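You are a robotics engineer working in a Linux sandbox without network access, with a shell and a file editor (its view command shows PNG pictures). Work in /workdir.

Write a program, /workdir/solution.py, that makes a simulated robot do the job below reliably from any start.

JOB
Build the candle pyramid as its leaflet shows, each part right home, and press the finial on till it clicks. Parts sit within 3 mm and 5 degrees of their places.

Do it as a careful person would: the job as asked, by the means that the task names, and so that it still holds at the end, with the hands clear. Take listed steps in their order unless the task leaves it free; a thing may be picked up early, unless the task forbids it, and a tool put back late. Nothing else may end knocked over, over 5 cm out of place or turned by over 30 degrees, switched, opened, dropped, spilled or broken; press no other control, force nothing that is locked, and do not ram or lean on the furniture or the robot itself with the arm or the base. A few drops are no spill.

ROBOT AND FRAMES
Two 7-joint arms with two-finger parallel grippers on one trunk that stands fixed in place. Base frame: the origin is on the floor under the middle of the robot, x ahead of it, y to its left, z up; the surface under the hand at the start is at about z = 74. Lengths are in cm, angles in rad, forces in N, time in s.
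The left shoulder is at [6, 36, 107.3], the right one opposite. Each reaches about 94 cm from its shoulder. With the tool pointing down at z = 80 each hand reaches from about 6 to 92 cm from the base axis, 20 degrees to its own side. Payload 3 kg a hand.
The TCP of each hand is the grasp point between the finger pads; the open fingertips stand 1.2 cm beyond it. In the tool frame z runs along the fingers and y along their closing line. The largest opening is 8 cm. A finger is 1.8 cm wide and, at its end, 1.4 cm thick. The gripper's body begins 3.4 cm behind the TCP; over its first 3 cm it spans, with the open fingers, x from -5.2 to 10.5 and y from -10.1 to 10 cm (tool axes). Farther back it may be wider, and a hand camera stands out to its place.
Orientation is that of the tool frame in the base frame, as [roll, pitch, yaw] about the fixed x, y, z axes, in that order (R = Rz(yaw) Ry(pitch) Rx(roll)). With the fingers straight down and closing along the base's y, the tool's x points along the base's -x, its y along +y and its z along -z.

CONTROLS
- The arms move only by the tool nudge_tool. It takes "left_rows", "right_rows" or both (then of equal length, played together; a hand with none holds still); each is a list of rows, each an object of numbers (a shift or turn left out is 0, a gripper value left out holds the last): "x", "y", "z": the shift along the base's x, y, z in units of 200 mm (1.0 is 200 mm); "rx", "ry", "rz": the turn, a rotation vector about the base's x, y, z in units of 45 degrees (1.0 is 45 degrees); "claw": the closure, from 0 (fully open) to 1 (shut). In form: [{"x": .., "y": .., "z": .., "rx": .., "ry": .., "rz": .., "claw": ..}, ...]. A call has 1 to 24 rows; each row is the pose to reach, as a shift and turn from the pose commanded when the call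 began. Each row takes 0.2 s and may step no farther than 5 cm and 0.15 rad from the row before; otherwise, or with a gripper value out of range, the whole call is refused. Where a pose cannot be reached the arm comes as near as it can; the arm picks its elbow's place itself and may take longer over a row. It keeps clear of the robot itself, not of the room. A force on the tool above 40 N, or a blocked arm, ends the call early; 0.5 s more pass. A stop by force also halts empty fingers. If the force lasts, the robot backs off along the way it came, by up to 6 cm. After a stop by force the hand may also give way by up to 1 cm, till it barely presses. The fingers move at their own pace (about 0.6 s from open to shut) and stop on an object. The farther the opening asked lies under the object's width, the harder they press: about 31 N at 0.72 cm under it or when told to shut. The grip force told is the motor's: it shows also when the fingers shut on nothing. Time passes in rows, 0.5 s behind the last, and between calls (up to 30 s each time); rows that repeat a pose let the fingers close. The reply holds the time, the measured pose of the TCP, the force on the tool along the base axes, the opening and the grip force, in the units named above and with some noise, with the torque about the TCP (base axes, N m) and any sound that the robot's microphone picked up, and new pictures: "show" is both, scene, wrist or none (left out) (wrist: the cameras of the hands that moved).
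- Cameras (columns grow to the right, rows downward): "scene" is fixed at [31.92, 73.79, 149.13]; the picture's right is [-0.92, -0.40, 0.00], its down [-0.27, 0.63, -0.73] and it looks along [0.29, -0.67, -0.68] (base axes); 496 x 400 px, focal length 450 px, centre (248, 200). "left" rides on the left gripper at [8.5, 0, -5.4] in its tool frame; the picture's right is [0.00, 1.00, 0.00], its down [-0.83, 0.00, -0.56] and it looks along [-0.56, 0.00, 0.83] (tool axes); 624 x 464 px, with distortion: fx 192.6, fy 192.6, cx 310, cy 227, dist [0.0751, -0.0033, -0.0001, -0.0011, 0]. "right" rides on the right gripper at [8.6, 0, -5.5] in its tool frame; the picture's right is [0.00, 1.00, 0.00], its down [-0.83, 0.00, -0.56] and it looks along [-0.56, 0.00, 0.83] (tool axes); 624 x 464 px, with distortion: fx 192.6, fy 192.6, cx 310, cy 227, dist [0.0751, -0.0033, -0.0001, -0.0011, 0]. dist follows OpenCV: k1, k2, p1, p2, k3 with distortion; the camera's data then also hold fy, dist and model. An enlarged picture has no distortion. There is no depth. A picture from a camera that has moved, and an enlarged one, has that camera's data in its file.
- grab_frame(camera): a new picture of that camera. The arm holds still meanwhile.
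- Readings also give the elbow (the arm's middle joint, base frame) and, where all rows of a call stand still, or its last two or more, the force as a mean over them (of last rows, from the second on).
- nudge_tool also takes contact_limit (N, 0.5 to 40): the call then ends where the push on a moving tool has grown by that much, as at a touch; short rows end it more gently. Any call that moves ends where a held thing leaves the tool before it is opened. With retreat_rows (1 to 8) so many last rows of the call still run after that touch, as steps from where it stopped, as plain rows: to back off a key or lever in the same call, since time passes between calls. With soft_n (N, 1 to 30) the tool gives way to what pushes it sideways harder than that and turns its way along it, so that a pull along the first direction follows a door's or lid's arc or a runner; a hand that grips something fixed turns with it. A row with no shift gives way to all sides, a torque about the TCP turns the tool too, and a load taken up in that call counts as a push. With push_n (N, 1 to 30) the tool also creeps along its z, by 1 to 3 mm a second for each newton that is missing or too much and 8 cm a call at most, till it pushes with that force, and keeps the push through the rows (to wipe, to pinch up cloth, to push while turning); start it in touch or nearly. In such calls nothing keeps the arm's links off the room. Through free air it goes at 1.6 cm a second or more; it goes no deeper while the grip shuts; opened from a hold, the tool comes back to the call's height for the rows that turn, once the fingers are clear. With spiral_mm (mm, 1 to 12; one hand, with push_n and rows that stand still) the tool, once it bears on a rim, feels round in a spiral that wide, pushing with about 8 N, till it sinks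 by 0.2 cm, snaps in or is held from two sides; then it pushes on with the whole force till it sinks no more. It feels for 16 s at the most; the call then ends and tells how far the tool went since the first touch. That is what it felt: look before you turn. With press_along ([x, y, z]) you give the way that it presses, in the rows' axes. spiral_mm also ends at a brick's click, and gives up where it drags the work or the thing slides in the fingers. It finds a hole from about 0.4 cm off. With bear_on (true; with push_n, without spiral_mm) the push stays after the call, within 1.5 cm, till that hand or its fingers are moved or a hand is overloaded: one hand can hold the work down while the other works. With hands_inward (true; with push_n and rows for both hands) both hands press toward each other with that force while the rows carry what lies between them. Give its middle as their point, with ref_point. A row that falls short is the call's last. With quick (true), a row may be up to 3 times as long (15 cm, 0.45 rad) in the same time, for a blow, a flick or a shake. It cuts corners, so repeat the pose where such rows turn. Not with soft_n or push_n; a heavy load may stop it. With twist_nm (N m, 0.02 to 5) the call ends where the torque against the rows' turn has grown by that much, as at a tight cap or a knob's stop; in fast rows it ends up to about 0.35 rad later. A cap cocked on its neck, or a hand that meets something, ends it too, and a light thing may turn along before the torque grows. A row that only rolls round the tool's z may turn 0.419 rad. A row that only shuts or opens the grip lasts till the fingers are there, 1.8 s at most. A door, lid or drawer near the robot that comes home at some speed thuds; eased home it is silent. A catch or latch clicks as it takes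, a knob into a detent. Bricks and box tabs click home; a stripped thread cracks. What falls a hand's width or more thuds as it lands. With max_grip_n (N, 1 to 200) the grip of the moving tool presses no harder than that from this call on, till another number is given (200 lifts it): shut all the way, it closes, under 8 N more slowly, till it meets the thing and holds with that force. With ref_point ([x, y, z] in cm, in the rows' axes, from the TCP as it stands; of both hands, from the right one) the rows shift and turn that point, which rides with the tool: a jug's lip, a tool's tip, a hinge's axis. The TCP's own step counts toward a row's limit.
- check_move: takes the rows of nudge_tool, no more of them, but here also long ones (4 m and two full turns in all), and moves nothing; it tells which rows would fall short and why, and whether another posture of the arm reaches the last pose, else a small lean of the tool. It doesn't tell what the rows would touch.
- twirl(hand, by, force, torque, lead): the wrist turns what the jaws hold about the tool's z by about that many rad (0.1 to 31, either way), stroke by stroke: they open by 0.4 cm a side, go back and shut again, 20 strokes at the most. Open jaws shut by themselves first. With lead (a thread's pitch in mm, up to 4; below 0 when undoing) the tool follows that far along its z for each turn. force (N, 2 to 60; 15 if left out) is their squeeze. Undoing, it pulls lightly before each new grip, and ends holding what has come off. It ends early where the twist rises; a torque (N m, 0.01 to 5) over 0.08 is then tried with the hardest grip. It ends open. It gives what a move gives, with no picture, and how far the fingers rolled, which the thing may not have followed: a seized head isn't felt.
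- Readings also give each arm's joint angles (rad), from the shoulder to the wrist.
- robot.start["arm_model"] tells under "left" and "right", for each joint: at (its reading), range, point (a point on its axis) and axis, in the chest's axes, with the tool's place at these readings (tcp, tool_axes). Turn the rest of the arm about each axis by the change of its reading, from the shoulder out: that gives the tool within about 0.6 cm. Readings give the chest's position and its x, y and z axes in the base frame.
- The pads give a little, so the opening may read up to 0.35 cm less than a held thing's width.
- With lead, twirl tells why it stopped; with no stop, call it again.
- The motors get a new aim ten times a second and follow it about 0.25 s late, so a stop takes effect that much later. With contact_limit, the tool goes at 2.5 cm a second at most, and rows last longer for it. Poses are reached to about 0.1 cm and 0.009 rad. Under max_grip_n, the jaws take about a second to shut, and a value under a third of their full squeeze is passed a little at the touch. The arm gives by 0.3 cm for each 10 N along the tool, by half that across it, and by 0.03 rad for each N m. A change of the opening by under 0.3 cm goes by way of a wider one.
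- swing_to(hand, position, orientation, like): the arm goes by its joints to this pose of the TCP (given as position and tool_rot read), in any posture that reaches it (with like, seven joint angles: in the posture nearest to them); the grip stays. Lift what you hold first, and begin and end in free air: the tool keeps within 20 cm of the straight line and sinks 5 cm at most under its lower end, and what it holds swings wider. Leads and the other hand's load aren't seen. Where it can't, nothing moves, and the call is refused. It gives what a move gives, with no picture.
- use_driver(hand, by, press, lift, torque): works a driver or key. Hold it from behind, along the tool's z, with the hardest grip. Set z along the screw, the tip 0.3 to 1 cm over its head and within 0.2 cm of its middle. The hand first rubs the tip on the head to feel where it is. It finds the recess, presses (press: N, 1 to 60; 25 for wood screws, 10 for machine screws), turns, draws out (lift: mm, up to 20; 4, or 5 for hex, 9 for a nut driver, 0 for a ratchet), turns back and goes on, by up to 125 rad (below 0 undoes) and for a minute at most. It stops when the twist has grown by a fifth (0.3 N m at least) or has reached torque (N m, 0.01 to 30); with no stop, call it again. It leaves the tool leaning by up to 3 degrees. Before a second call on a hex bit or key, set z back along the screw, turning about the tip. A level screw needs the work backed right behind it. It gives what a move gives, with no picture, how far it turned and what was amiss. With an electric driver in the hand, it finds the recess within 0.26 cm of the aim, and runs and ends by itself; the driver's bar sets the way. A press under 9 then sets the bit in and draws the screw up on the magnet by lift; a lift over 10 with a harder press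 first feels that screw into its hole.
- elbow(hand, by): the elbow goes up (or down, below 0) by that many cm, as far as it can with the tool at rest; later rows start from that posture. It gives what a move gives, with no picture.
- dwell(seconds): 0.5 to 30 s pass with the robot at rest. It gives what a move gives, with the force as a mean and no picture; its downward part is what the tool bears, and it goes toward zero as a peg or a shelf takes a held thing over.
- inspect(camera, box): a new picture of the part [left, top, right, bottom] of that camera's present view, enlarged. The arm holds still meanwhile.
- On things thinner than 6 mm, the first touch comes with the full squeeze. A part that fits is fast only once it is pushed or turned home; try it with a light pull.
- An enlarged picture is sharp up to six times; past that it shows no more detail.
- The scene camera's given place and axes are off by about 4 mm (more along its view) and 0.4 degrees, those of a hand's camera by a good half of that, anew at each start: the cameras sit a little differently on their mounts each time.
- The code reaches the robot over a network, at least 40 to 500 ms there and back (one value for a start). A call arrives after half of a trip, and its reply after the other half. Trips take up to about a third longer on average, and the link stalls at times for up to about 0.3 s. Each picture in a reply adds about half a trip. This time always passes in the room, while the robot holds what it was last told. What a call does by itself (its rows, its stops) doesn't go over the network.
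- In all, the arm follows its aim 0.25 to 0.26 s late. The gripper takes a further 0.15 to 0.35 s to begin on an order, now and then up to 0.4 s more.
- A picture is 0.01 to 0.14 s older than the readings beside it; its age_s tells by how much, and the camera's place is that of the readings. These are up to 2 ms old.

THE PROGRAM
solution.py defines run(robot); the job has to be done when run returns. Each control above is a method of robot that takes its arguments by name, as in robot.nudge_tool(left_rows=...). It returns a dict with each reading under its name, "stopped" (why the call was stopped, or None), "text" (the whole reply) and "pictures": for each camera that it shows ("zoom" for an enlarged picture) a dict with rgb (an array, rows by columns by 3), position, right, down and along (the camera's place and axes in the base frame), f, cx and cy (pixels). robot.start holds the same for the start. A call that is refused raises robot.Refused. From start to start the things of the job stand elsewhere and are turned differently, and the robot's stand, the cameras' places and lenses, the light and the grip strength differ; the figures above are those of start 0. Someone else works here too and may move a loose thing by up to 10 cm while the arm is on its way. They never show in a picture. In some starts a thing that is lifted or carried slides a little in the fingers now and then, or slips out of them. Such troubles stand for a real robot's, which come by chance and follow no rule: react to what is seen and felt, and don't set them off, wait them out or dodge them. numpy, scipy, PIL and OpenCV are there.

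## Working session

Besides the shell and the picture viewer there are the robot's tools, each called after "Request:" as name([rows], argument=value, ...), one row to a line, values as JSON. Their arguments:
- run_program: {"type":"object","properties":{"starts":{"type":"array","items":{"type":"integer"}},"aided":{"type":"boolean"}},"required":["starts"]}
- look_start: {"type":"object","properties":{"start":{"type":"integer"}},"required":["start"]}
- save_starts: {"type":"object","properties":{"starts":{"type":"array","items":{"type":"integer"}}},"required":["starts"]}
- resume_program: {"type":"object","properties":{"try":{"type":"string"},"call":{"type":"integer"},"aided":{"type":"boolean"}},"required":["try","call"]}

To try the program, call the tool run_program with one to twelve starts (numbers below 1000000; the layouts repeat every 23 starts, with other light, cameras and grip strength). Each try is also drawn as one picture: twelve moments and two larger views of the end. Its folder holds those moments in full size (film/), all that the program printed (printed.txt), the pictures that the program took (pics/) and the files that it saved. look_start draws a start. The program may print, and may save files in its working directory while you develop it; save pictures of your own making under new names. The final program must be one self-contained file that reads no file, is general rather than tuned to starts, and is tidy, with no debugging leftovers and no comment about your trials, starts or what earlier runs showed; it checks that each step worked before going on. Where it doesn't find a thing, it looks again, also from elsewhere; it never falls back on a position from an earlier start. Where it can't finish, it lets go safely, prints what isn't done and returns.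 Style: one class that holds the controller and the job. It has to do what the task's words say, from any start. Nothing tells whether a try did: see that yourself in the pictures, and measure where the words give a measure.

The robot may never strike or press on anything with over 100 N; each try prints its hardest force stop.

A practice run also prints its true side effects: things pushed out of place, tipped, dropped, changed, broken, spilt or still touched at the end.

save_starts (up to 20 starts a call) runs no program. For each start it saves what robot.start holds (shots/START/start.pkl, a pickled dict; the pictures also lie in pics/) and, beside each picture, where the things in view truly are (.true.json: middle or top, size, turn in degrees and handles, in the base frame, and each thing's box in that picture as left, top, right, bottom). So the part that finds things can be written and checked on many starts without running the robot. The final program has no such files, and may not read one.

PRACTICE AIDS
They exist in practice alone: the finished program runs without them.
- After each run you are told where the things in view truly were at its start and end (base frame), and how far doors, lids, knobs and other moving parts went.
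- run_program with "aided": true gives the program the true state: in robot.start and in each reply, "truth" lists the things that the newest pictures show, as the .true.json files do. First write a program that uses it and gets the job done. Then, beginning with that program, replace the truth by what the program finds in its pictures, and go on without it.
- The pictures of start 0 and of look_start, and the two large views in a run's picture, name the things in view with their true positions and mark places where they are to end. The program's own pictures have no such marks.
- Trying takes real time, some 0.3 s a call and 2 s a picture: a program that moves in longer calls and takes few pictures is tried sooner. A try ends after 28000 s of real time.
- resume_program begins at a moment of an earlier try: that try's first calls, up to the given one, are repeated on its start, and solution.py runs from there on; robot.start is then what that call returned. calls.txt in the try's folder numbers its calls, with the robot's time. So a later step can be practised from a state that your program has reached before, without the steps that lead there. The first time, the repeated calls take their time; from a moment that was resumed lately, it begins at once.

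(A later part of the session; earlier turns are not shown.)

```bash
cd /workdir && cat src/86_job.py; cat dev/trace.py
```

```text
    # ------------------------------------------------------------ handling the parts
    def look_at(self, arm, thing, margin=1.0):
        return self.snap(arm, moved(thing.place, thing.kind.shape.middle), thing.kind.shape.radius + margin)

    def look_both(self, thing, margin=1.0):
        return [self.look_at(arm, thing, margin) for arm in self.arms]

    def close_on(self, move):
        """Comes down on the part and closes the jaws, level if it stands fast; tells whether it lay as planned."""
        arm, thing, kind, fast = move.arm, move.thing, move.thing.kind, self.stands_fast(move.thing)

        def aim():
            tool = shifted(thing.place @ move.aspect @ move.grip.tool, turn=move.skew * UP)
            return shifted(tool, turn=fast * np.cross(tool[:3, 1], tool[:3, 1] * (1, 1, 0)))

        planned, opening = aim(), opening_for(kind, move.skew)
        self.travel(arm, raised(planned, 7), opening)
        for height, pace in (3, 0.5), (0, 0.3):
            self.must_refit(thing, [self.look_at(arm, thing)])
            if length((aim() - planned)[:3, 3]) > 0.45 or turn_between(aim(), planned) > 0.3:
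                return False
            self.feel(arm, raised(aim(), arm.tool[2, 3] - aim()[2, 3]))
            if self.feel(arm, raised(aim(), height), pace) > 0.6:
                arm.failures.append(planned)
                raise RuntimeError(f'something is in the way of the {kind.name}')
        self.stay(arm, 2, move.grip.width - SQUEEZE)
        if not -0.4 < arm.opening - move.grip.width < 0.55:
            arm.failures.append(planned)
            self.stay(arm, 2, opening)
            raise RuntimeError(f'the fingers did not get a good hold of the {kind.name}')
        return True

    def lifts_rack(self, thing, view, height):
        """Whether the view shows the part's rack raised by that height."""
        mark_known([view], [], [(thing.kind.shape, thing.place)])
        scores = [likeness(tray.kind.key, np.array([tray.place, raised(tray.place, height)]), [view], 0.4, 400)
                  for tray in self.all_of(thing.kind.tray)]
        return any(lifted > resting + 0.25 for resting, lifted in scores)

    def fetch(self, move):
        """Picks the part up, unless it proves to lie elsewhere than planned, and measures how it is held; one
        that binds in its rack is put back."""
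        arm, thing, kind = move.arm, move.thing, move.thing.kind
        if not self.close_on(move):
            return
        start, fast = arm.tool, self.stands_fast(thing)
        miss = moved(inverse(thing.place @ move.aspect @ move.grip.tool), start[:3, 3]) * (1, 0, 1)
        hold = (move.aspect @ move.grip.tool if kind.key else move.grip.tool) @ pose(miss)
        arm.load, arm.grip = thing, Record(tool=hold, width=move.grip.width, cost=0)
        thing.seat, thing.aside, self.turns = None, move.aside, 0
        self.move(arm, raised(start, 3.5), 0.7)
        view = self.look_at(arm, thing)
        if fast and self.lifts_rack(thing, view, 3.5):
            arm.failures.append(start)
            self.feel(arm, start)
            self.let_go(arm, thing.place)
            raise RuntimeError(f'the {kind.name} binds in its rack')
        self.must_refit(thing, [view])

    def shove(self, move):
        """Leads the turntable or a tray through the move's places without lifting it."""
        arm, thing = move.arm, move.thing
        if self.close_on(move):
            motions = move.places @ inverse(move.places[0])
            self.drawn |= thing.kind is VANE_TRAY
            self.turns += 1
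            self.follow(arm, motions @ arm.tool)
            for other in [part for part in self.loose(*STEPS) if lies_on(part, thing)] + [thing]:
                self.relocate(other, motions[-1] @ other.place)
            self.stay(arm, 2, thing.kind.opening)
            self.feel(arm, raised(arm.tool, 6))
            self.must_refit(thing, [self.look_at(arm, thing)])

    def clings(self, arm, thing):
        """Whether the part has gone along with one of the opened fingers."""
        gap = arm.tool[:3, 1] * (arm.opening - arm.grip.width) / 2
        places = np.array([shifted(thing.place, side * gap) for side in (0, 1, -1)])
        scores = likeness(thing.kind.shape, places, [self.look_at(arm, thing)], 0.15, 200)
        return scores[1:].max() > 1.15 * scores[0]

    def let_go(self, arm, place):
        """Leaves the part at the place and rises; if it clings to a finger, it is first gripped and let go anew."""
        thing, arm.load = arm.load, None
        thing.place = place
        self.stay(arm, 2, thing.kind.opening)
        for _ in range(3):
            if not self.clings(arm, thing):
                break
            self.stay(arm, 2, arm.grip.width - SQUEEZE)
            self.stay(arm, 2, thing.kind.opening)
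        self.feel(arm, raised(arm.tool, 5))

    def bring(self, arm, place, pace=0.5, play=0.02):
        """Moves the held part towards the place till it touches; turns it only if it is off by more than the play."""
        if turn_between(place, arm.load.place) < play:
            place = shifted(arm.load.place, (place - arm.load.place)[:3, 3])
        return self.feel(arm, place @ arm.grip.tool, pace)

    def lay_down(self, move):
        arm, thing = move.arm, move.thing
        self.travel(arm, raised(move.goal @ arm.grip.tool, 3))
        self.must_refit(thing, [self.look_at(arm, thing)])
        if turn_between(move.goal, thing.place) > 0.25:
            return
        if self.bring(arm, raised(move.goal, 1.5)) > 0.5:
            raise RuntimeError(f'something is in the way of the {thing.kind.name}')
        self.bring(arm, raised(move.goal, -1), 0.2)
        self.let_go(arm, move.rest if thing.kind is VANE else righted(thing.kind, thing.place))
        self.must_refit(thing, [self.look_at(arm, thing, 2)])

    def watch(self, arm, goal):
        """Brings the other hand's camera to where it sees the held part go into its seat."""
        kind, tool = arm.load.kind, goal @ arm.grip.tool
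        tools = np.array([arm.tool, raised(tool, kind.depth + 5), tool])
        hover = raised(goal, kind.depth + 0.5)
        sights = np.vstack([moved(place, polar(1.3, np.arange(6) * np.pi / 3, 0.3)) for place in (goal, hover)])
        bodies = self.bodies(arm.load) + hand_bodies(hover @ arm.grip.tool, arm.opening)
        self.take_post(self.other(arm), hover[:3, 3], [(tool @ arm.lens.mount)[:3, 3]],
                       all_balls(arm, tools, solve_arm(arm, tools)[0]), sights, bodies)

    def height_over(self, arm, goal):
        return moved(inverse(goal), arm.load.place[:3, 3])[2]

    def seat_views(self, kind, goal):
        """Pictures from both hands of a seat and of a part over it, wide enough to show how its carrier has spun."""
        carrier = self.carrier(kind)
        if carrier.kind is TURNTABLE and kind is not HUB:
            return self.snap_both(moved(carrier.place, 3 * UP), 7)
        return self.snap_both(moved(goal, (kind.depth + 0.5) * UP), min(kind.shape.radius, 5) + 1)

    def insert(self, arm, seat):
        """Measures the held part and its seat together and lowers the part in, again and again till it goes in;
        tells whether the seat has stayed under the part."""
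        thing, kind = arm.load, arm.load.kind
        carrier, entered = self.carrier(kind), min(kind.depth - 0.45, 0.8)

        def goal(height=0.0):
            return seated_pose(kind, carrier.place @ seat, thing.place) @ pose(height * UP)

        for attempt in range(8):
            if self.bring(arm, goal(kind.depth + 0.6)) > 1:
                break
            views = self.seat_views(kind, goal())
            self.must_refit(carrier, views, goal())
            self.must_refit(thing, views)
            if length((goal(kind.depth + 0.6) - thing.place)[:3, 3]) > 1.2:
                self.feel(arm, raised(arm.tool, 3))
                return False
            self.bring(arm, goal(kind.depth + 0.35))
            self.bring(arm, goal(-0.3), 0.14, np.inf)
            if attempt > 3 and self.height_over(arm, goal()) > entered:
                self.stay(arm, 4, push_n=8, spiral_mm=2, press_along=(-goal()[:3, 2]).tolist())
                self.bring(arm, goal(-0.3), 0.14, np.inf)
            if self.height_over(arm, goal()) < entered or kind is FINIAL and self.clicked:
                return True
            self.feel(arm, raised(arm.tool, kind.depth + 0.4 - self.height_over(arm, goal())))
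        arm.failures.append(goal() @ arm.grip.tool)
        raise RuntimeError(f'the {kind.name} would not go in')

    def press(self, arm, goal):
        """Presses the part home, harder and harder: the finial till it clicks, another till it is down."""
        finial = arm.load.kind is FINIAL
        for force in (8, 14, 22) if finial else (8,):
            if not (self.clicked if finial else self.height_over(arm, goal) < 0.2):
                self.move(arm, shifted(arm.tool, -(0.4 + force / 15) * goal[:3, 2]), 0.14, contact_limit=force)

    def seat(self, move):
        """Carries the held part to its seat, sets it in, and looks whether it sits right home."""
        arm, thing, kind = move.arm, move.thing, move.thing.kind
        carrier = self.carrier(kind)
        seat = inverse(carrier.place) @ move.goal
        self.travel(arm, raised(move.goal @ arm.grip.tool, kind.depth + 3.5))
        self.watch(arm, move.goal)
        self.must_refit(thing, self.look_both(thing))
        self.must_refit(carrier, self.look_both(carrier, 1 if carrier.kind is not HUB else 6))
        goal = seated_pose(kind, carrier.place @ seat, thing.place)
        if length((goal - move.goal)[:3, 3]) > 1 or turn_between(goal, thing.place) > 0.25:
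            return
        self.bring(arm, raised(goal, thing.place[2, 3] - goal[2, 3]))
        self.clicked &= kind is not FINIAL
        if not self.insert(arm, seat):
            return
        self.press(arm, carrier.place @ seat)
        self.let_go(arm, thing.place)
        views = self.snap_both(moved(goal, kind.shape.middle), max(kind.shape.radius + 2, 8 * bool(carrier.kind.key)))
        thing.seat = move.seat
        self.must_refit(carrier, views, goal)
        self.relocate(thing, seated_pose(kind, carrier.place @ seat, thing.place))
        if kind.key:
            self.find_spin(thing, views)
        thing.seat = None
        self.must_refit(thing, views)
        self.note_seat(thing)
        if thing.seat is None:
            self.review([carrier, thing], views + self.side_views(goal[2, 3] - self.ground + 1, 9))

    # ------------------------------------------------------------ the job
    def due(self):
        """The kinds of part that aren't all home, in the leaflet's order."""
        return [kind for kind in STEPS if self.free_seats(kind)]

    def choose(self):
        """The next move; where there is none, the map of the unknown things, which errs high, is pared down."""
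        due = self.due()
        for _ in range(4):
            move = self.next_move([kind for kind in due if kind.number == due[0].number])
            if move.cost < np.inf:
                return move
            self.clutter = np.maximum(cv2.erode(self.clutter, disc(0.5)) - 1, np.float32(self.ground))
        raise RuntimeError(f'no grip brings the {due[0].name} home')

    def advance(self):
        move = self.choose()
        if hasattr(move, 'places'):
            self.shove(move)
        elif not move.arm.load:
            self.fetch(move)
        elif move.seat is None:
            self.lay_down(move)
        else:
            self.seat(move)

    def free_hands(self):
        """Lifts the hands off what they may touch, and lays down what they hold."""
        for arm in self.arms:
            if arm.tool[2, 3] < self.ground + 24:
                self.feel(arm, within_reach(arm, raised(arm.tool, 4)[None])[0])
        for arm in self.arms:
            move = self.move_aside(arm.load) if arm.load else None
            if move and move.cost < np.inf:
                self.lay_down(move)

    def withdraw(self, arm):
        """Takes the hand clear; what it still holds, it first sets down under its parking place."""
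        self.park(arm)
        if arm.load:
            self.feel(arm, raised(arm.tool, self.ground - arm.tool[2, 3]))
            self.let_go(arm, arm.load.place)
            self.park(arm)

    def attempt(self, action):
        """Carries out the action; tells whether that went without a setback."""
        try:
            action()
        except (RuntimeError, self.robot.Refused) as trouble:
            print(f'Setback: {trouble}')
            return False
        return True

    def work(self):
        """Looks the table over, from elsewhere too if parts are missing, and goes through the steps that are left."""
        self.survey()
        if self.surveys == 1 and any(self.missing(kind) for kind in STEPS):
            self.survey()
        while self.due() and self.moves < MOST_MOVES:
            self.moves += 1
            self.advance()
            if not self.due():
                self.review([thing for thing in self.in_order() if thing.seat is not None], self.side_views(9, 12))

    def build(self):
        """Does the job; after a setback it frees its hands and carries on from what it then finds."""
        for _ in range(MOST_SETBACKS):
            if self.attempt(self.work):
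                break
            self.attempt(self.free_hands)
        self.finish()

    def finish(self):
        """Lays down what is still held, takes the hands clear and says what is left undone."""
        self.attempt(self.free_hands)
        for arm in self.arms:
            self.attempt(lambda: self.withdraw(arm))
        undone = ', '.join(kind.name for kind in self.due())
        print(f'Not done: {undone}.' if undone else 'The pyramid is built.')


def run(robot):
    Builder(robot).build()


import pickle, time, traceback, warnings
warnings.filterwarnings('ignore',message='Gimbal')
LIMIT=2100
def _show(T): return '(%.2f %.2f %.2f | %.1f %.1f %.1f)'%(*T[:3,3],*np.degrees(Rotation.from_matrix(T[:3,:3]).as_euler('xyz')))
_judged=judged_fit; _FITS=[]
def judged_fit(*a,**k):
    f=_judged(*a,**k); _FITS.append(f); return f
class Traced(Builder):
    def __init__(s,robot):
        s.f=open('log.txt','w'); s.d=open('fits.pkl','wb'); s.t=0; s.n=0; s.calls=0; s.fits=0; s.brief=[]; s.quiet=False; super().__init__(robot)
    def log(s,*a): print('%6.1f c%d'%(s.t,s.calls),*a,file=s.f,flush=True)
    def read(s,r):
        s.t=r['t']; s.calls+=r is not s.robot.start; return super().read(r)
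    def attempt(s,action):
        if s.t>LIMIT: raise SystemError('time')
        def logged():
            try: action()
            except Exception as e:
                s.log('SETBACK',repr(e)[:200]); s.stuck=getattr(s,'stuck',[])+[sum(t.seat is not None for t in s.things)]
                if len(s.stuck)>3 and s.stuck[-1]<=s.stuck[-4]: raise SystemError('stuck')
                raise
        return super().attempt(logged)
    def advance(s):
        if s.t>LIMIT: raise SystemError('time')
        super().advance()
    def straighten(s,arm,c):
        old=arm.joints; n=s.calls; super().straighten(arm,c)
        if s.calls>n: s.log('   straighten',arm.name,'%.1f'%c,np.round(old,1),np.round(arm.joints,1))
    def clings(s,arm,thing):
        r=super().clings(arm,thing)
        if r: s.log('  CLINGS',thing.kind.name)
        return r
    def sound(s,p): s.log('  sound',np.round(p)); return super().sound(p)
    def find_spin(s,thing,views):
        old=thing.place; super().find_spin(thing,views); s.log('  spin',thing.kind.name,'%.1f'%np.degrees(wrapped(heading(thing.place)-heading(old))))
    def secure(s,a): s.log('  SECURE',a.load.kind.name,a.opening); super().secure(a); s.log('  SECURE held',a.opening)
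    def command(s,arm,steps,opening=None,**o):
        rob=s.robot; s.last=None
        class Spy:
            def nudge_tool(_,**k): s.last=rob.nudge_tool(**k); return s.last
            def __getattr__(_,n): return getattr(rob,n)
        s.robot=Spy()
        try: return super().command(arm,steps,opening,**o)
        finally:
            s.robot=rob; r=s.last
            if r:
                extra=[l[:200] for l in r['text'].split('\n') if l.strip() and not l.startswith(('left_','right_','chest','t:','left joints','right joints','stops so far'))]
                extra=['TOUCH'+l[14:18] if 'as much as was asked' in l else l for l in extra]
                if extra or (o and set(o)!={'contact_limit'}) or (opening and len(steps)==2 and not steps.any()): s.log('   cmd',arm.name[0],len(steps),o,_show(arm.tool),'F',r[arm.name+'_force'],'w',arm.opening,r[arm.name+'_gripper_force'],*extra)
    def snap(s,*a):
        v=super().snap(*a); v.index=s.n; s.n+=1; s.calls+=1; return v
    def state(s): return dict(things=[(t.kind.name,t.place,t.seat) for t in s.things],ground=s.ground,arms=[dict(tool=a.tool,opening=a.opening,joints=a.joints,tone=a.tone,correction=a.correction,shift=a.shift,bias=a.bias,load=[k for k,t in enumerate(s.things) if t is a.load],grip=a.grip and (a.grip.tool,a.grip.width)) for a in s.arms])
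    def dump(s,what,views,**k):
        pickle.dump(dict(what=what,t=s.t,**s.state(),views=[dict(index=v.index,arm=v.arm.name,place=v.place,given=v.given,reading=v.reading,f=v.f,centre=v.centre,hands=[(0 if h is FINGER else 1 if h is PALM else 2,p) for h,p in v.hands]) for v in views],**k),s.d); s.d.flush(); s.fits+=1
    def refit(s,thing,views,about=None):
        s.dump('refit',views,thing=[k for k,t in enumerate(s.things) if t is thing][0],about=about); old=thing.place; _FITS.clear(); ok=super().refit(thing,views,about)
        s.log('  fit#%d'%(s.fits-1),thing.kind.name,'held' if s.holder(thing) else 'loose' if thing.seat is None else 'seated','OK' if ok else 'FAILED',['%.2f/%.2f'%(f.score,f.quality) for f in _FITS],np.round(_FITS[0].qualities,2),'sh %.1f'%_FITS[0].shown,'d',np.round(thing.place[:3,3]-old[:3,3],2),np.round(np.degrees(turn_of(thing.place@inverse(old))),1),_show(thing.place))
        return ok
    def take_stock(s,views):
        s.dump('stock',views); super().take_stock(views); s.log('stock#%d'%(s.fits-1),'missing',[k.name for k in (BASE,VANE_TRAY,CANDLE_TRAY,LEAFLET,*STEPS) if s.missing(k)])
    def survey(s):
        s.log('SURVEY'); super().survey()
        for t in s.things: s.log('    ',t.kind.name,t.seat,_show(t.place))
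        for a in s.arms: s.log('    cal',_show(a.correction),np.round(a.shift,2),np.round(a.bias,2))
        pickle.dump(dict(things=[(t.kind.name,t.place) for t in s.things],seats=[t.seat for t in s.things],clutter=s.clutter,table=s.table),open('lay%d.pkl'%s.surveys,'wb'))
    def act(s,name,m):
        s.log(name.upper(),m.thing.kind.name,m.arm.name,'cost %.1f'%m.cost,'seat',m.seat,'aside' if m.aside else '','grip',_show(m.grip.tool),'skew %.2f'%m.skew,'asp',_show(m.aspect)[16:],'goal',_show(m.goal),'cpu %.0f'%time.process_time())
        try: getattr(Builder,name)(s,m)
        except Exception as e: s.log('TROUBLE',repr(e)); raise
    def shove(s,m): s.log('TURN',m.thing.kind.name,m.arm.name,'%.0f cost %.1f'%(np.degrees(turn_of(m.places[-1]@inverse(m.places[0]))[2]),m.cost)); super().shove(m)
    def review(s,*a): s.log('REVIEW'); super().review(*a)
    def fetch(s,m): s.act('fetch',m)
    def seat(s,m): s.act('seat',m)
    def lay_down(s,m): s.act('lay_down',m)
    def note_seat(s,thing,*a):
        old=thing.place; was=thing.seat; super().note_seat(thing,*a)
        if was is None and thing.seat is None and length((old[:3,3]-s.centre())[:2])>12: return
        if not a or thing.seat is None and was is not None: s.log('  NOTE',thing.kind.name,thing.seat,'off',np.round(old[:3,3]-thing.place[:3,3],2),'%.1f deg'%np.degrees(turn_between(old,thing.place)))
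    def bring(s,arm,place,*a):
        r=super().bring(arm,place,*a)
        s.log('   bring',a,'rest',np.round((arm.load.place-place)[:3,3],2),'%.1f deg'%np.degrees(turn_between(arm.load.place,place))); return r
    def take_post(s,arm,point,*a):
        ok=super().take_post(arm,point,*a); s.log('   post',arm.name,ok,np.round((arm.tool@arm.lens.mount)[:3,3]-point),np.round(arm.joints,1)); return ok
    def travel(s,arm,target,*a,**k):
        super().travel(arm,target,*a,**k); s.log('   travel',arm.name,_show(arm.tool),np.round(arm.joints,1),'planned',np.round(solve_arm(arm,arm.tool[None])[0][0],1))
def run(robot):
    b=Traced(robot)
    try: b.build()
    except SystemError as e: print('CUT',e)
    except Exception: print(traceback.format_exc()[-400:]); b.log(traceback.format_exc())
    print('t %.0f cpu %.0f'%(b.t,time.process_time()))
```

```bash
cd /workdir && cat dev/lg.sh dev/ev.sh dev/rp.py dev/ins.py; ls runs; for s in 94 99 104 113; do echo == $s; grep -n -E "SETBACK|CLINGS|SECURE" runs/025_start$s/log.txt | cut -c1-160 | head -20; done
```

```text
#!/bin/bash
# lg.sh RUN_START from_t to_t : log without survey listings
d=$(ls -d /workdir/runs/${1%_*}_start${1#*_}); awk -v a=$2 -v b=$3 '$1>=a && $1<=b' $d/log.txt | grep -v '^ *[0-9.]* c[0-9]*      [a-z]' | cut -c1-${4:-210}
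#!/bin/bash
# ev.sh RUN_START [from to]: main events only
d=/workdir/runs/${1%_*}_start${1#*_}; awk -v a=${2:-0} -v b=${3:-99999} '$1>=a && $1<=b' $d/log.txt | grep -E 'TURN|REVIEW|CLINGS|SECURE|FETCH|SEAT|LAY_DOWN|TROUBLE|SURVEY|NOTE|FAILED|heard|stock|SETBACK' | sed -E 's/ grip \(.*goal/ goal/; s/ cpu [0-9]+//; s/ c[0-9]+ / /; s/cmd.*heard/heard/; s/\[.*\] d .*\] / /; s/RuntimeError//' | cut -c1-130
exec(open('/workdir/dev/load.py').read())
KINDS={k.name:k for k in [BASE,VANE_TRAY,CANDLE_TRAY,LEAFLET]+STEPS}
def rundir(r): return r if '/' in r else sorted(glob.glob('/workdir/runs/*_start%s'%r if '_' not in r else '/workdir/runs/%s_start%s'%tuple(r.split('_'))))[-1]
def records(r):
    f=open(rundir(r)+'/fits.pkl','rb'); o=[]
    while True:
        try: o.append(pickle.load(f))
        except Exception: return o
_st=pickle.load(open('/workdir/shots/0/start.pkl','rb'))
def restore(r,d):
    """builder + views as they were at record d"""
    b=Builder(Record(start=_st)); pics=sorted(glob.glob(rundir(r)+'/pics/*_zoom.png'),key=lambda p:int(os.path.basename(p).split('_')[0]))
    b.things=[Record(kind=KINDS[n],place=p,seat=s,aside=False) for n,p,s in d['things']]; b.ground=d['ground']
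    for a,x in zip(b.arms,d['arms']):
        vars(a).update({k:x[k] for k in('tool','opening','joints','tone','correction','shift','bias')}); a.load=b.things[x['load'][0]] if x['load'] else None
        a.grip=x['grip'] and Record(tool=x['grip'][0],width=x['grip'][1],cost=0)
    vs=[Record(arm=b.arms[v['arm']=='right'],reading=v['reading'],given=v['given'],place=v['place'],f=v['f'],centre=v['centre'],codes=None,ridges=None,surface=None,index=v['index'],
        image=cv2.GaussianBlur(cv2.imread(pics[v['index']])[:,:,::-1].copy(),(0,0),.8),hands=[((FINGER,PALM,FITTINGS)[k],p) for k,p in v['hands']]) for v in d['views']]
    mark_known(vs,[]); l=sorted(glob.glob(rundir(r)+'/lay*.pkl'))
    if l: x=pickle.load(open(l[0],'rb')); b.clutter=x['clutter']; b.table=x['table']
    return b,vs
if __name__=='__main__':
    r=sys.argv[1]; R=records(r); ims=[]
    for n in map(int,sys.argv[2:]):
        d=R[n]; b,vs=restore(r,d); t=b.things[d['thing']]; old=t.place; ok=b.refit(t,vs,d['about']); print(n,t.kind.name,ok,show(old),show(t.place))
        if len(vs)>3: vs=sorted(vs,key=lambda v:-v.f/pixels_of(v,old[:3,3])[1]*in_picture(v,pixels_of(v,old[:3,3])[0]))[:2]
        for v in vs:
            im=draw(v,[(t.kind.shape,old)],1,b.bodies(t),(0,0,255)); im=draw(v,[(t.kind.shape,t.place)],1,b.bodies(t),(255,255,0),im); cv2.putText(im,'%d %s'%(n,t.kind.name),(3,20),0,.7,(0,255,255),2); ims.append(im)
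    sheet(ims,min(4,len(ims)) if len(ims)>6 else min(3,len(ims)),w=468 if len(ims)>6 else 624)
"""ins.py RUN : per seating the heights (above home) at which each lowering ended"""
import sys,re,glob
for f in sorted(glob.glob('/workdir/runs/%s_start*/log.txt'%sys.argv[1])):
    o=[]
    for l in open(f):
        m=re.search(r' SEAT (\w+)',l)
        if m: o.append([m[1][:3],int(float(l.split()[0]))])
        m=re.search(r'bring \(0.14, inf\) rest \[(.*)\]',l)
        if m: o[-1].append('%.1f'%(float(m[1].split()[2])-.3))
        if 'spiral' in l and 'cmd' in l: o[-1].append('S')
        if 'soft_n' in l: o[-1].append('P')
        if 'NOTE' in l and 'None' in l and o: o[-1].append('NONE')
    print(f.split('/')[3][9:],' '.join(x[0]+('@%d'%x[1] if len(x)!=3 else '')+':'+','.join(x[2:]) for x in o if len(x)!=3 or len(sys.argv)>2),'(%d)'%len(o))
003_start0
004_start0
005_start0
006_start3
007_start1
008_start1
009_start0
010_start0
010_start1
010_start10
010_start11
010_start2
010_start3
010_start4
010_start5
010_start6
010_start7
010_start8
010_start9
011_start0
012_start0
013_start12
013_start13
013_start14
013_start15
013_start16
013_start17
013_start18
013_start19
013_start20
013_start21
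013_start22
013_start23
014_start16
014_start22
015_start1
015_start14
015_start16
015_start2
016_start1
016_start14
017_start1
017_start13
017_start14
017_start15
017_start16
017_start2
017_start3
017_start4
018_start2
019_start10
019_start11
019_start5
019_start6
019_start7
019_start8
019_start9
020_start24
020_start31
020_start33
020_start36
020_start37
020_start38
020_start39
020_start42
021_start47
021_start52
021_start54
021_start55
021_start56
021_start60
021_start61
021_start62
021_start64
021_start65
022_start65
023_start65
024_start69
024_start71
024_start72
024_start73
024_start74
024_start76
024_start80
024_start81
024_start86
024_start89
025_start102
025_start103
025_start104
025_start110
025_start112
025_start113
025_start114
025_start94
025_start98
025_start99
== 94
89: 124.4 c51   CLINGS vane
92: 128.0 c54   CLINGS vane
151: 237.6 c119 SETBACK RuntimeError('the right arm fell short of its aim')
662:1020.0 c631   CLINGS vane
== 99
633:1267.4 c673   CLINGS vane
636:1270.5 c676   CLINGS vane
639:1273.6 c679   CLINGS vane
681:1342.8 c725   SECURE finial 1.66
684:1344.6 c726 SETBACK RuntimeError('the finial slipped out of the fingers')
== 104
80: 100.7 c42   SECURE vane 0.6
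83: 102.0 c43 SETBACK RuntimeError('the vane slipped out of the fingers')
262: 428.2 c203   CLINGS pillar
265: 430.9 c206   CLINGS pillar
== 113
96: 179.7 c65   SECURE turntable 0.67
98: 181.4 c66   SECURE held 0.62
100: 181.4 c66 SETBACK RuntimeError('the left arm was stopped on its way')
102: 189.2 c68   SECURE turntable 0.0
103: 190.5 c69 SETBACK RuntimeError('the turntable slipped out of the fingers')
475:1014.4 c451   SECURE bridge bar 1.82
478:1015.9 c452 SETBACK RuntimeError('the bridge bar slipped out of the fingers')
```

```bash
cd /workdir && dev/lg.sh 025_94 200 245 230 | tail -22; echo; dev/lg.sh 025_113 165 200 230 | tail -24; echo;  dev/lg.sh 025_113 1000 1025 230 | tail -14
```

```text
 208.7 c103   fit#43 turntable seated OK ['0.66/0.68'] [0.65 0.71] sh 1.8 d [-0.02 -0.04  0.02] [-0.   0.1  0.1] (64.67 9.24 76.41 | 0.0 -0.1 -139.7)
 210.3 c104    bring () rest [-0.02 -0.03 -0.03] 0.5 deg
 218.3 c106    bring () rest [-0.1   0.04  0.09] 0.5 deg
 218.3 c108   spin turntable 0.7
 218.3 c108   fit#44 turntable seated OK ['0.66/0.70'] [0.7 0.7] sh 1.4 d [ 0.    0.01 -0.02] [-0.  -0.   0.1] (64.67 9.25 76.39 | 0.0 -0.1 -139.7)
 218.3 c108   fit#45 toadstool held OK ['0.58/0.69'] [0.78 0.59] sh 1.5 d [ 0.01 -0.03  0.04] [-0.5  0.   0.1] (68.34 7.91 79.03 | 0.6 0.1 -154.6)
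 219.6 c109    bring () rest [ 0.01 -0.07  0.11] 0.6 deg
 223.2 c110    cmd l 14 {'contact_limit': 5} (68.62 8.17 80.67 | 179.6 37.7 24.9) F [0.7, -0.1, 1.1] w 2.72 26.5 TOUCH 14 
 223.2 c110    bring (0.14, inf) rest [0.01 0.09 0.28] 0.6 deg
 224.6 c111    cmd l 2 {} (68.62 8.17 80.67 | 179.6 37.7 24.9) F [-0.6, 0.5, -0.7] w 4.22 0.0
 227.7 c115   spin turntable 0.0
 227.7 c115   fit#46 turntable seated OK ['0.67/0.72'] [0.72 0.71] sh 1.5 d [-0.02  0.01  0.  ] [ 0.  -0.   0.6] (64.65 9.26 76.39 | 0.0 -0.0 -139.0)
 227.7 c115   fit#47 toadstool loose OK ['0.46/0.51', '0.45/0.51'] [0.53 0.49] sh 1.8 d [0.02 0.01 0.03] [-0.1 -0.8  1.7] (68.45 7.97 77.19 | 0.6 0.7 -152.3)
 227.7 c115   NOTE toadstool 0 off [0.02 0.01 0.03] 0.9 deg
 227.7 c115 FETCH fir tree right cost 5.8 seat 0  grip (-0.37 0.00 2.23 | 180.0 30.0 180.0) skew 0.00 asp | 0.0 0.0 15.0) goal (61.63 6.64 77.17 | -0.0 0.1 86.0) cpu 66
 235.2 c116    cmd r 21 {} (42.53 12.74 86.96 | -171.5 1.2 -137.9) F [1.4, -0.2, -0.5] w 4.18 0.1 right hand out of reach, approached as far as the arm can: row 15 (row 15: the arm would meet the other arm; short by 0.4 cm and 0.0
 236.0 c117    cmd r 7 {} (42.53 12.70 86.97 | -171.7 1.3 -137.7) F [-0.1, 0.2, 0.0] w 4.18 0.1 right hand out of reach, approached as far as the arm can: row 1 (row 1: the arm would meet the other arm; short by 2.1 cm and 0.087 r
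 236.8 c118    cmd r 7 {} (42.53 12.70 86.98 | -171.7 1.3 -137.7) F [-0.9, 0.0, 0.8] w 4.18 0.0 right hand out of reach, approached as far as the arm can: row 1 (row 1: the arm would meet the other arm; short by 2.6 cm and 0.105 r
 237.6 c119    cmd r 6 {} (42.53 12.70 86.97 | -171.7 1.3 -137.7) F [0.1, -0.3, -0.3] w 4.18 0.0 right hand out of reach, approached as far as the arm can: row 1 (row 1: the arm would meet the other arm; short by 3.3 cm and 0.122 
 237.6 c119 TROUBLE RuntimeError('the right arm fell short of its aim')
 237.6 c119 SETBACK RuntimeError('the right arm fell short of its aim')
 242.5 c121 SURVEY

 165.7 c57    travel left (86.18 26.03 97.07 | -179.1 7.1 172.0) [ 0.   0.9  0.1  0.9 -0.1  1.2  0. ] planned [ 0.1  0.9  0.   0.9  0.   1.2 -0. ]
 165.7 c58   fit#30 turntable loose OK ['0.65/0.67'] [0.67] sh 1.3 d [-0.02  0.02 -0.11] [-0.   0.1 -0.7] (85.15 26.00 74.38 | -4.7 0.4 -83.9)
 170.6 c61   fit#31 turntable loose OK ['0.66/0.68'] [0.68] sh 1.3 d [0.   0.01 0.04] [0.  0.2 0. ] (85.15 26.02 74.43 | -4.9 0.5 -83.9)
 177.5 c64    cmd l 2 {} (86.36 26.10 88.32 | -179.3 7.2 171.2) F [0.0, -0.3, 0.3] w 1.13 18.0
 179.7 c65   SECURE turntable 0.67
 181.4 c66    cmd l 2 {} (86.28 26.11 91.64 | -179.3 7.3 171.2) F [0.3, -0.2, -0.7] w 0.62 27.1
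 181.4 c66   SECURE held 0.62
 181.4 c66 TROUBLE RuntimeError('the left arm was stopped on its way')
 181.4 c66 SETBACK RuntimeError('the left arm was stopped on its way')
 184.1 c67 SURVEY
 189.2 c68   SECURE turntable 0.0
 190.5 c69 SETBACK RuntimeError('the turntable slipped out of the fingers')
 190.5 c69 SURVEY
 193.9 c70    travel left (56.57 12.29 106.98 | 179.6 0.2 -128.4) [ 0.2  0.   0.2  2.  -0.   1.1  1.3] planned [ 0.4  0.   0.1  2.  -0.   1.1  1.3]
 197.5 c72    travel left (78.56 11.70 106.90 | 180.0 -0.2 -128.8) [ 0.2  0.8  0.2  0.8 -0.1  1.5  1.3] planned [ 0.3  0.8  0.   0.8 -0.   1.5  1.2]

1003.9 c446    cmd r 2 {} (69.01 -37.67 75.88 | 178.0 -3.8 110.7) F [0.3, 0.6, 1.1] w 2.32 21.0
1005.9 c448   fit#160 bridge bar held OK ['0.73/0.77'] [0.77] sh 0.9 d [-0.02 -0.   -0.  ] [-0.3 -0.1  0.4] (67.54 -33.80 78.20 | 2.0 3.4 -68.9)
1005.9 c448 SEAT bridge bar right cost 1.2 seat 0  grip (4.08 -0.01 1.43 | 180.0 -0.4 179.6) skew 0.00 asp | 0.0 0.0 0.0) goal (65.10 10.57 87.18 | -0.0 0.0 89.0) cpu 199
1011.8 c450    straighten left 27.6 [ 0.2 -0.4 -0.3  2.5 -0.2  1.  -0. ] [-0.1 -0.4 -0.   2.5 -0.   1.  -0.1]
1011.8 c450    travel left (45.89 42.10 106.07 | 180.0 -0.0 -179.7) [-0.1 -0.4 -0.   2.5 -0.   1.  -0.1] planned [-0.1 -0.4 -0.   2.5 -0.   1.  -0.1]
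1014.4 c451   SECURE bridge bar 1.82
1015.9 c452    cmd r 2 {} (57.99 -29.93 81.60 | 176.8 -3.2 137.4) F [-0.2, 0.1, 0.4] w 1.24 0.0
1015.9 c452 TROUBLE RuntimeError('the bridge bar slipped out of the fingers')
1015.9 c452 SETBACK RuntimeError('the bridge bar slipped out of the fingers')
1018.6 c453 SURVEY
1021.3 c454    travel left (53.92 16.08 107.02 | -180.0 -0.2 179.8) [ 0.1 -0.1  0.3  2.2  0.   1.1  0.4] planned [ 0.3 -0.1  0.1  2.2  0.   1.1  0.4]
1024.6 c456    travel left (79.82 14.11 106.92 | -180.0 0.1 -179.8) [ 0.2  0.9  0.2  0.7 -0.2  1.5  0.3] planned [ 0.3  0.9  0.   0.8 -0.   1.5  0.3]
```

```bash
cd /workdir && dev/lg.sh 025_104 80 110 230 | tail -16; echo; dev/lg.sh 025_99 1320 1350 230 | tail -18
```

```text
  85.9 c33    straighten right 28.4 [ 0.5 -0.5 -0.6  2.5 -0.3  1.1  0.1] [-0.1 -0.4 -0.1  2.5 -0.   1.  -0.1]
  85.9 c33    travel right (45.89 -41.99 106.05 | 180.0 0.4 179.9) [-0.1 -0.4 -0.1  2.5 -0.   1.  -0.1] planned [-0.1 -0.4 -0.1  2.5 -0.   1.  -0.1]
  91.4 c34    travel left (86.20 12.94 83.35 | -176.6 -30.4 16.7) [ 0.3  1.1 -0.1  1.1 -0.5  0.6 -2.1] planned [ 0.4  1.1 -0.1  1.1 -0.4  0.6 -2.1]
  91.4 c34    travel left (86.20 12.94 83.35 | -176.6 -30.4 16.7) [ 0.3  1.1 -0.1  1.1 -0.5  0.6 -2.1] planned [ 0.4  1.1 -0.1  1.1 -0.4  0.6 -2.1]
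  91.4 c35   fit#25 vane loose OK ['0.83/0.85'] [0.85] sh 1.5 d [-0.04  0.01  0.08] [-0.2  0.1  0.3] (85.64 10.96 75.27 | -36.8 7.9 68.1)
  94.5 c38   fit#26 vane loose OK ['0.83/0.85'] [0.85] sh 1.5 d [ 0.01 -0.02  0.01] [-0.  -0.1 -0. ] (85.66 10.95 75.28 | -36.9 7.9 68.1)
  99.4 c41    cmd l 2 {} (86.25 12.92 76.77 | -176.9 -30.4 17.2) F [1.5, 0.1, 5.5] w 0.76 6.5
 100.7 c42   SECURE vane 0.6
 102.0 c43    cmd l 2 {} (86.11 13.08 77.70 | -176.7 -30.1 17.1) F [0.6, 0.1, -0.2] w 0.0 34.6
 102.0 c43 TROUBLE RuntimeError('the vane slipped out of the fingers')
 102.0 c43 SETBACK RuntimeError('the vane slipped out of the fingers')
 104.4 c44 SURVEY
 108.7 c45    travel left (51.25 19.53 107.02 | 179.8 0.1 128.6) [ 0.4 -0.2 -0.1  2.3 -0.   1.  -0.5] planned [ 0.3 -0.2  0.1  2.3  0.   1.  -0.6]

1320.6 c711    cmd r 14 {'contact_limit': 5} (79.10 -1.23 93.46 | -178.0 -18.1 -44.1) F [-0.3, 0.9, 0.3] w 1.17 19.7 TOUCH 14 
1320.6 c711    bring (0.14, inf) rest [0.05 0.06 0.39] 0.5 deg
1321.9 c712    cmd r 2 {} (79.09 -1.23 93.46 | -178.0 -18.1 -44.1) F [0.0, -0.3, -0.9] w 2.26 0.1
1325.1 c716   spin hub 0.0
1325.1 c716   fit#224 hub seated OK ['0.27/0.41'] [0.44 0.38] sh 1.1 d [0.01 0.24 0.03] [-0.1  0.  -1.5] (76.29 1.64 90.58 | -0.0 -0.3 75.1)
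1325.1 c716   fit#225 vane loose OK ['0.65/0.67'] [0.63 0.7 ] sh 2.0 d [ 0.02 -0.01  0.09] [1.4 2.6 0.6] (77.72 0.21 92.47 | -0.6 3.0 -44.3)
1325.1 c716   NOTE vane 4 off [0. 0. 0.] 0.0 deg
1325.1 c716 FETCH finial right cost 6.1 seat 0  grip (0.61 0.00 2.53 | 180.0 -55.0 180.0) skew 0.00 asp | 0.0 0.0 180.0) goal (76.29 1.63 92.38 | 0.2 0.2 -74.9) cpu 273
1331.3 c717    travel right (64.88 -34.59 83.47 | 179.7 35.0 -89.8) [-0.3  0.6  0.2  2.   0.7  0.8 -2.2] planned [-0.2  0.5  0.1  2.   0.8  0.9 -2.3]
1331.3 c718   fit#226 finial loose OK ['0.70/0.78'] [0.78] sh 0.8 d [0.14 0.08 0.07] [-0.6  0.1  0.3] (65.17 -32.01 76.04 | -20.4 89.6 -110.0)
1335.0 c721   fit#227 finial loose OK ['0.59/0.81'] [0.81] sh 0.7 d [-0.02  0.01  0.  ] [-0.2 -0.   0. ] (65.16 -32.00 76.04 | -9.4 89.3 -98.9)
1340.5 c724    cmd r 2 {} (65.22 -34.58 76.72 | 179.7 34.1 -89.5) F [-0.2, -0.4, 0.0] w 2.06 15.7
1342.8 c725   SECURE finial 1.66
1344.6 c726    cmd r 2 {} (65.26 -34.59 80.12 | 179.7 34.1 -89.4) F [0.4, -0.5, -0.4] w 1.17 0.1
1344.6 c726 TROUBLE RuntimeError('the finial slipped out of the fingers')
1344.6 c726 SETBACK RuntimeError('the finial slipped out of the fingers')
1347.1 c727 SURVEY
```

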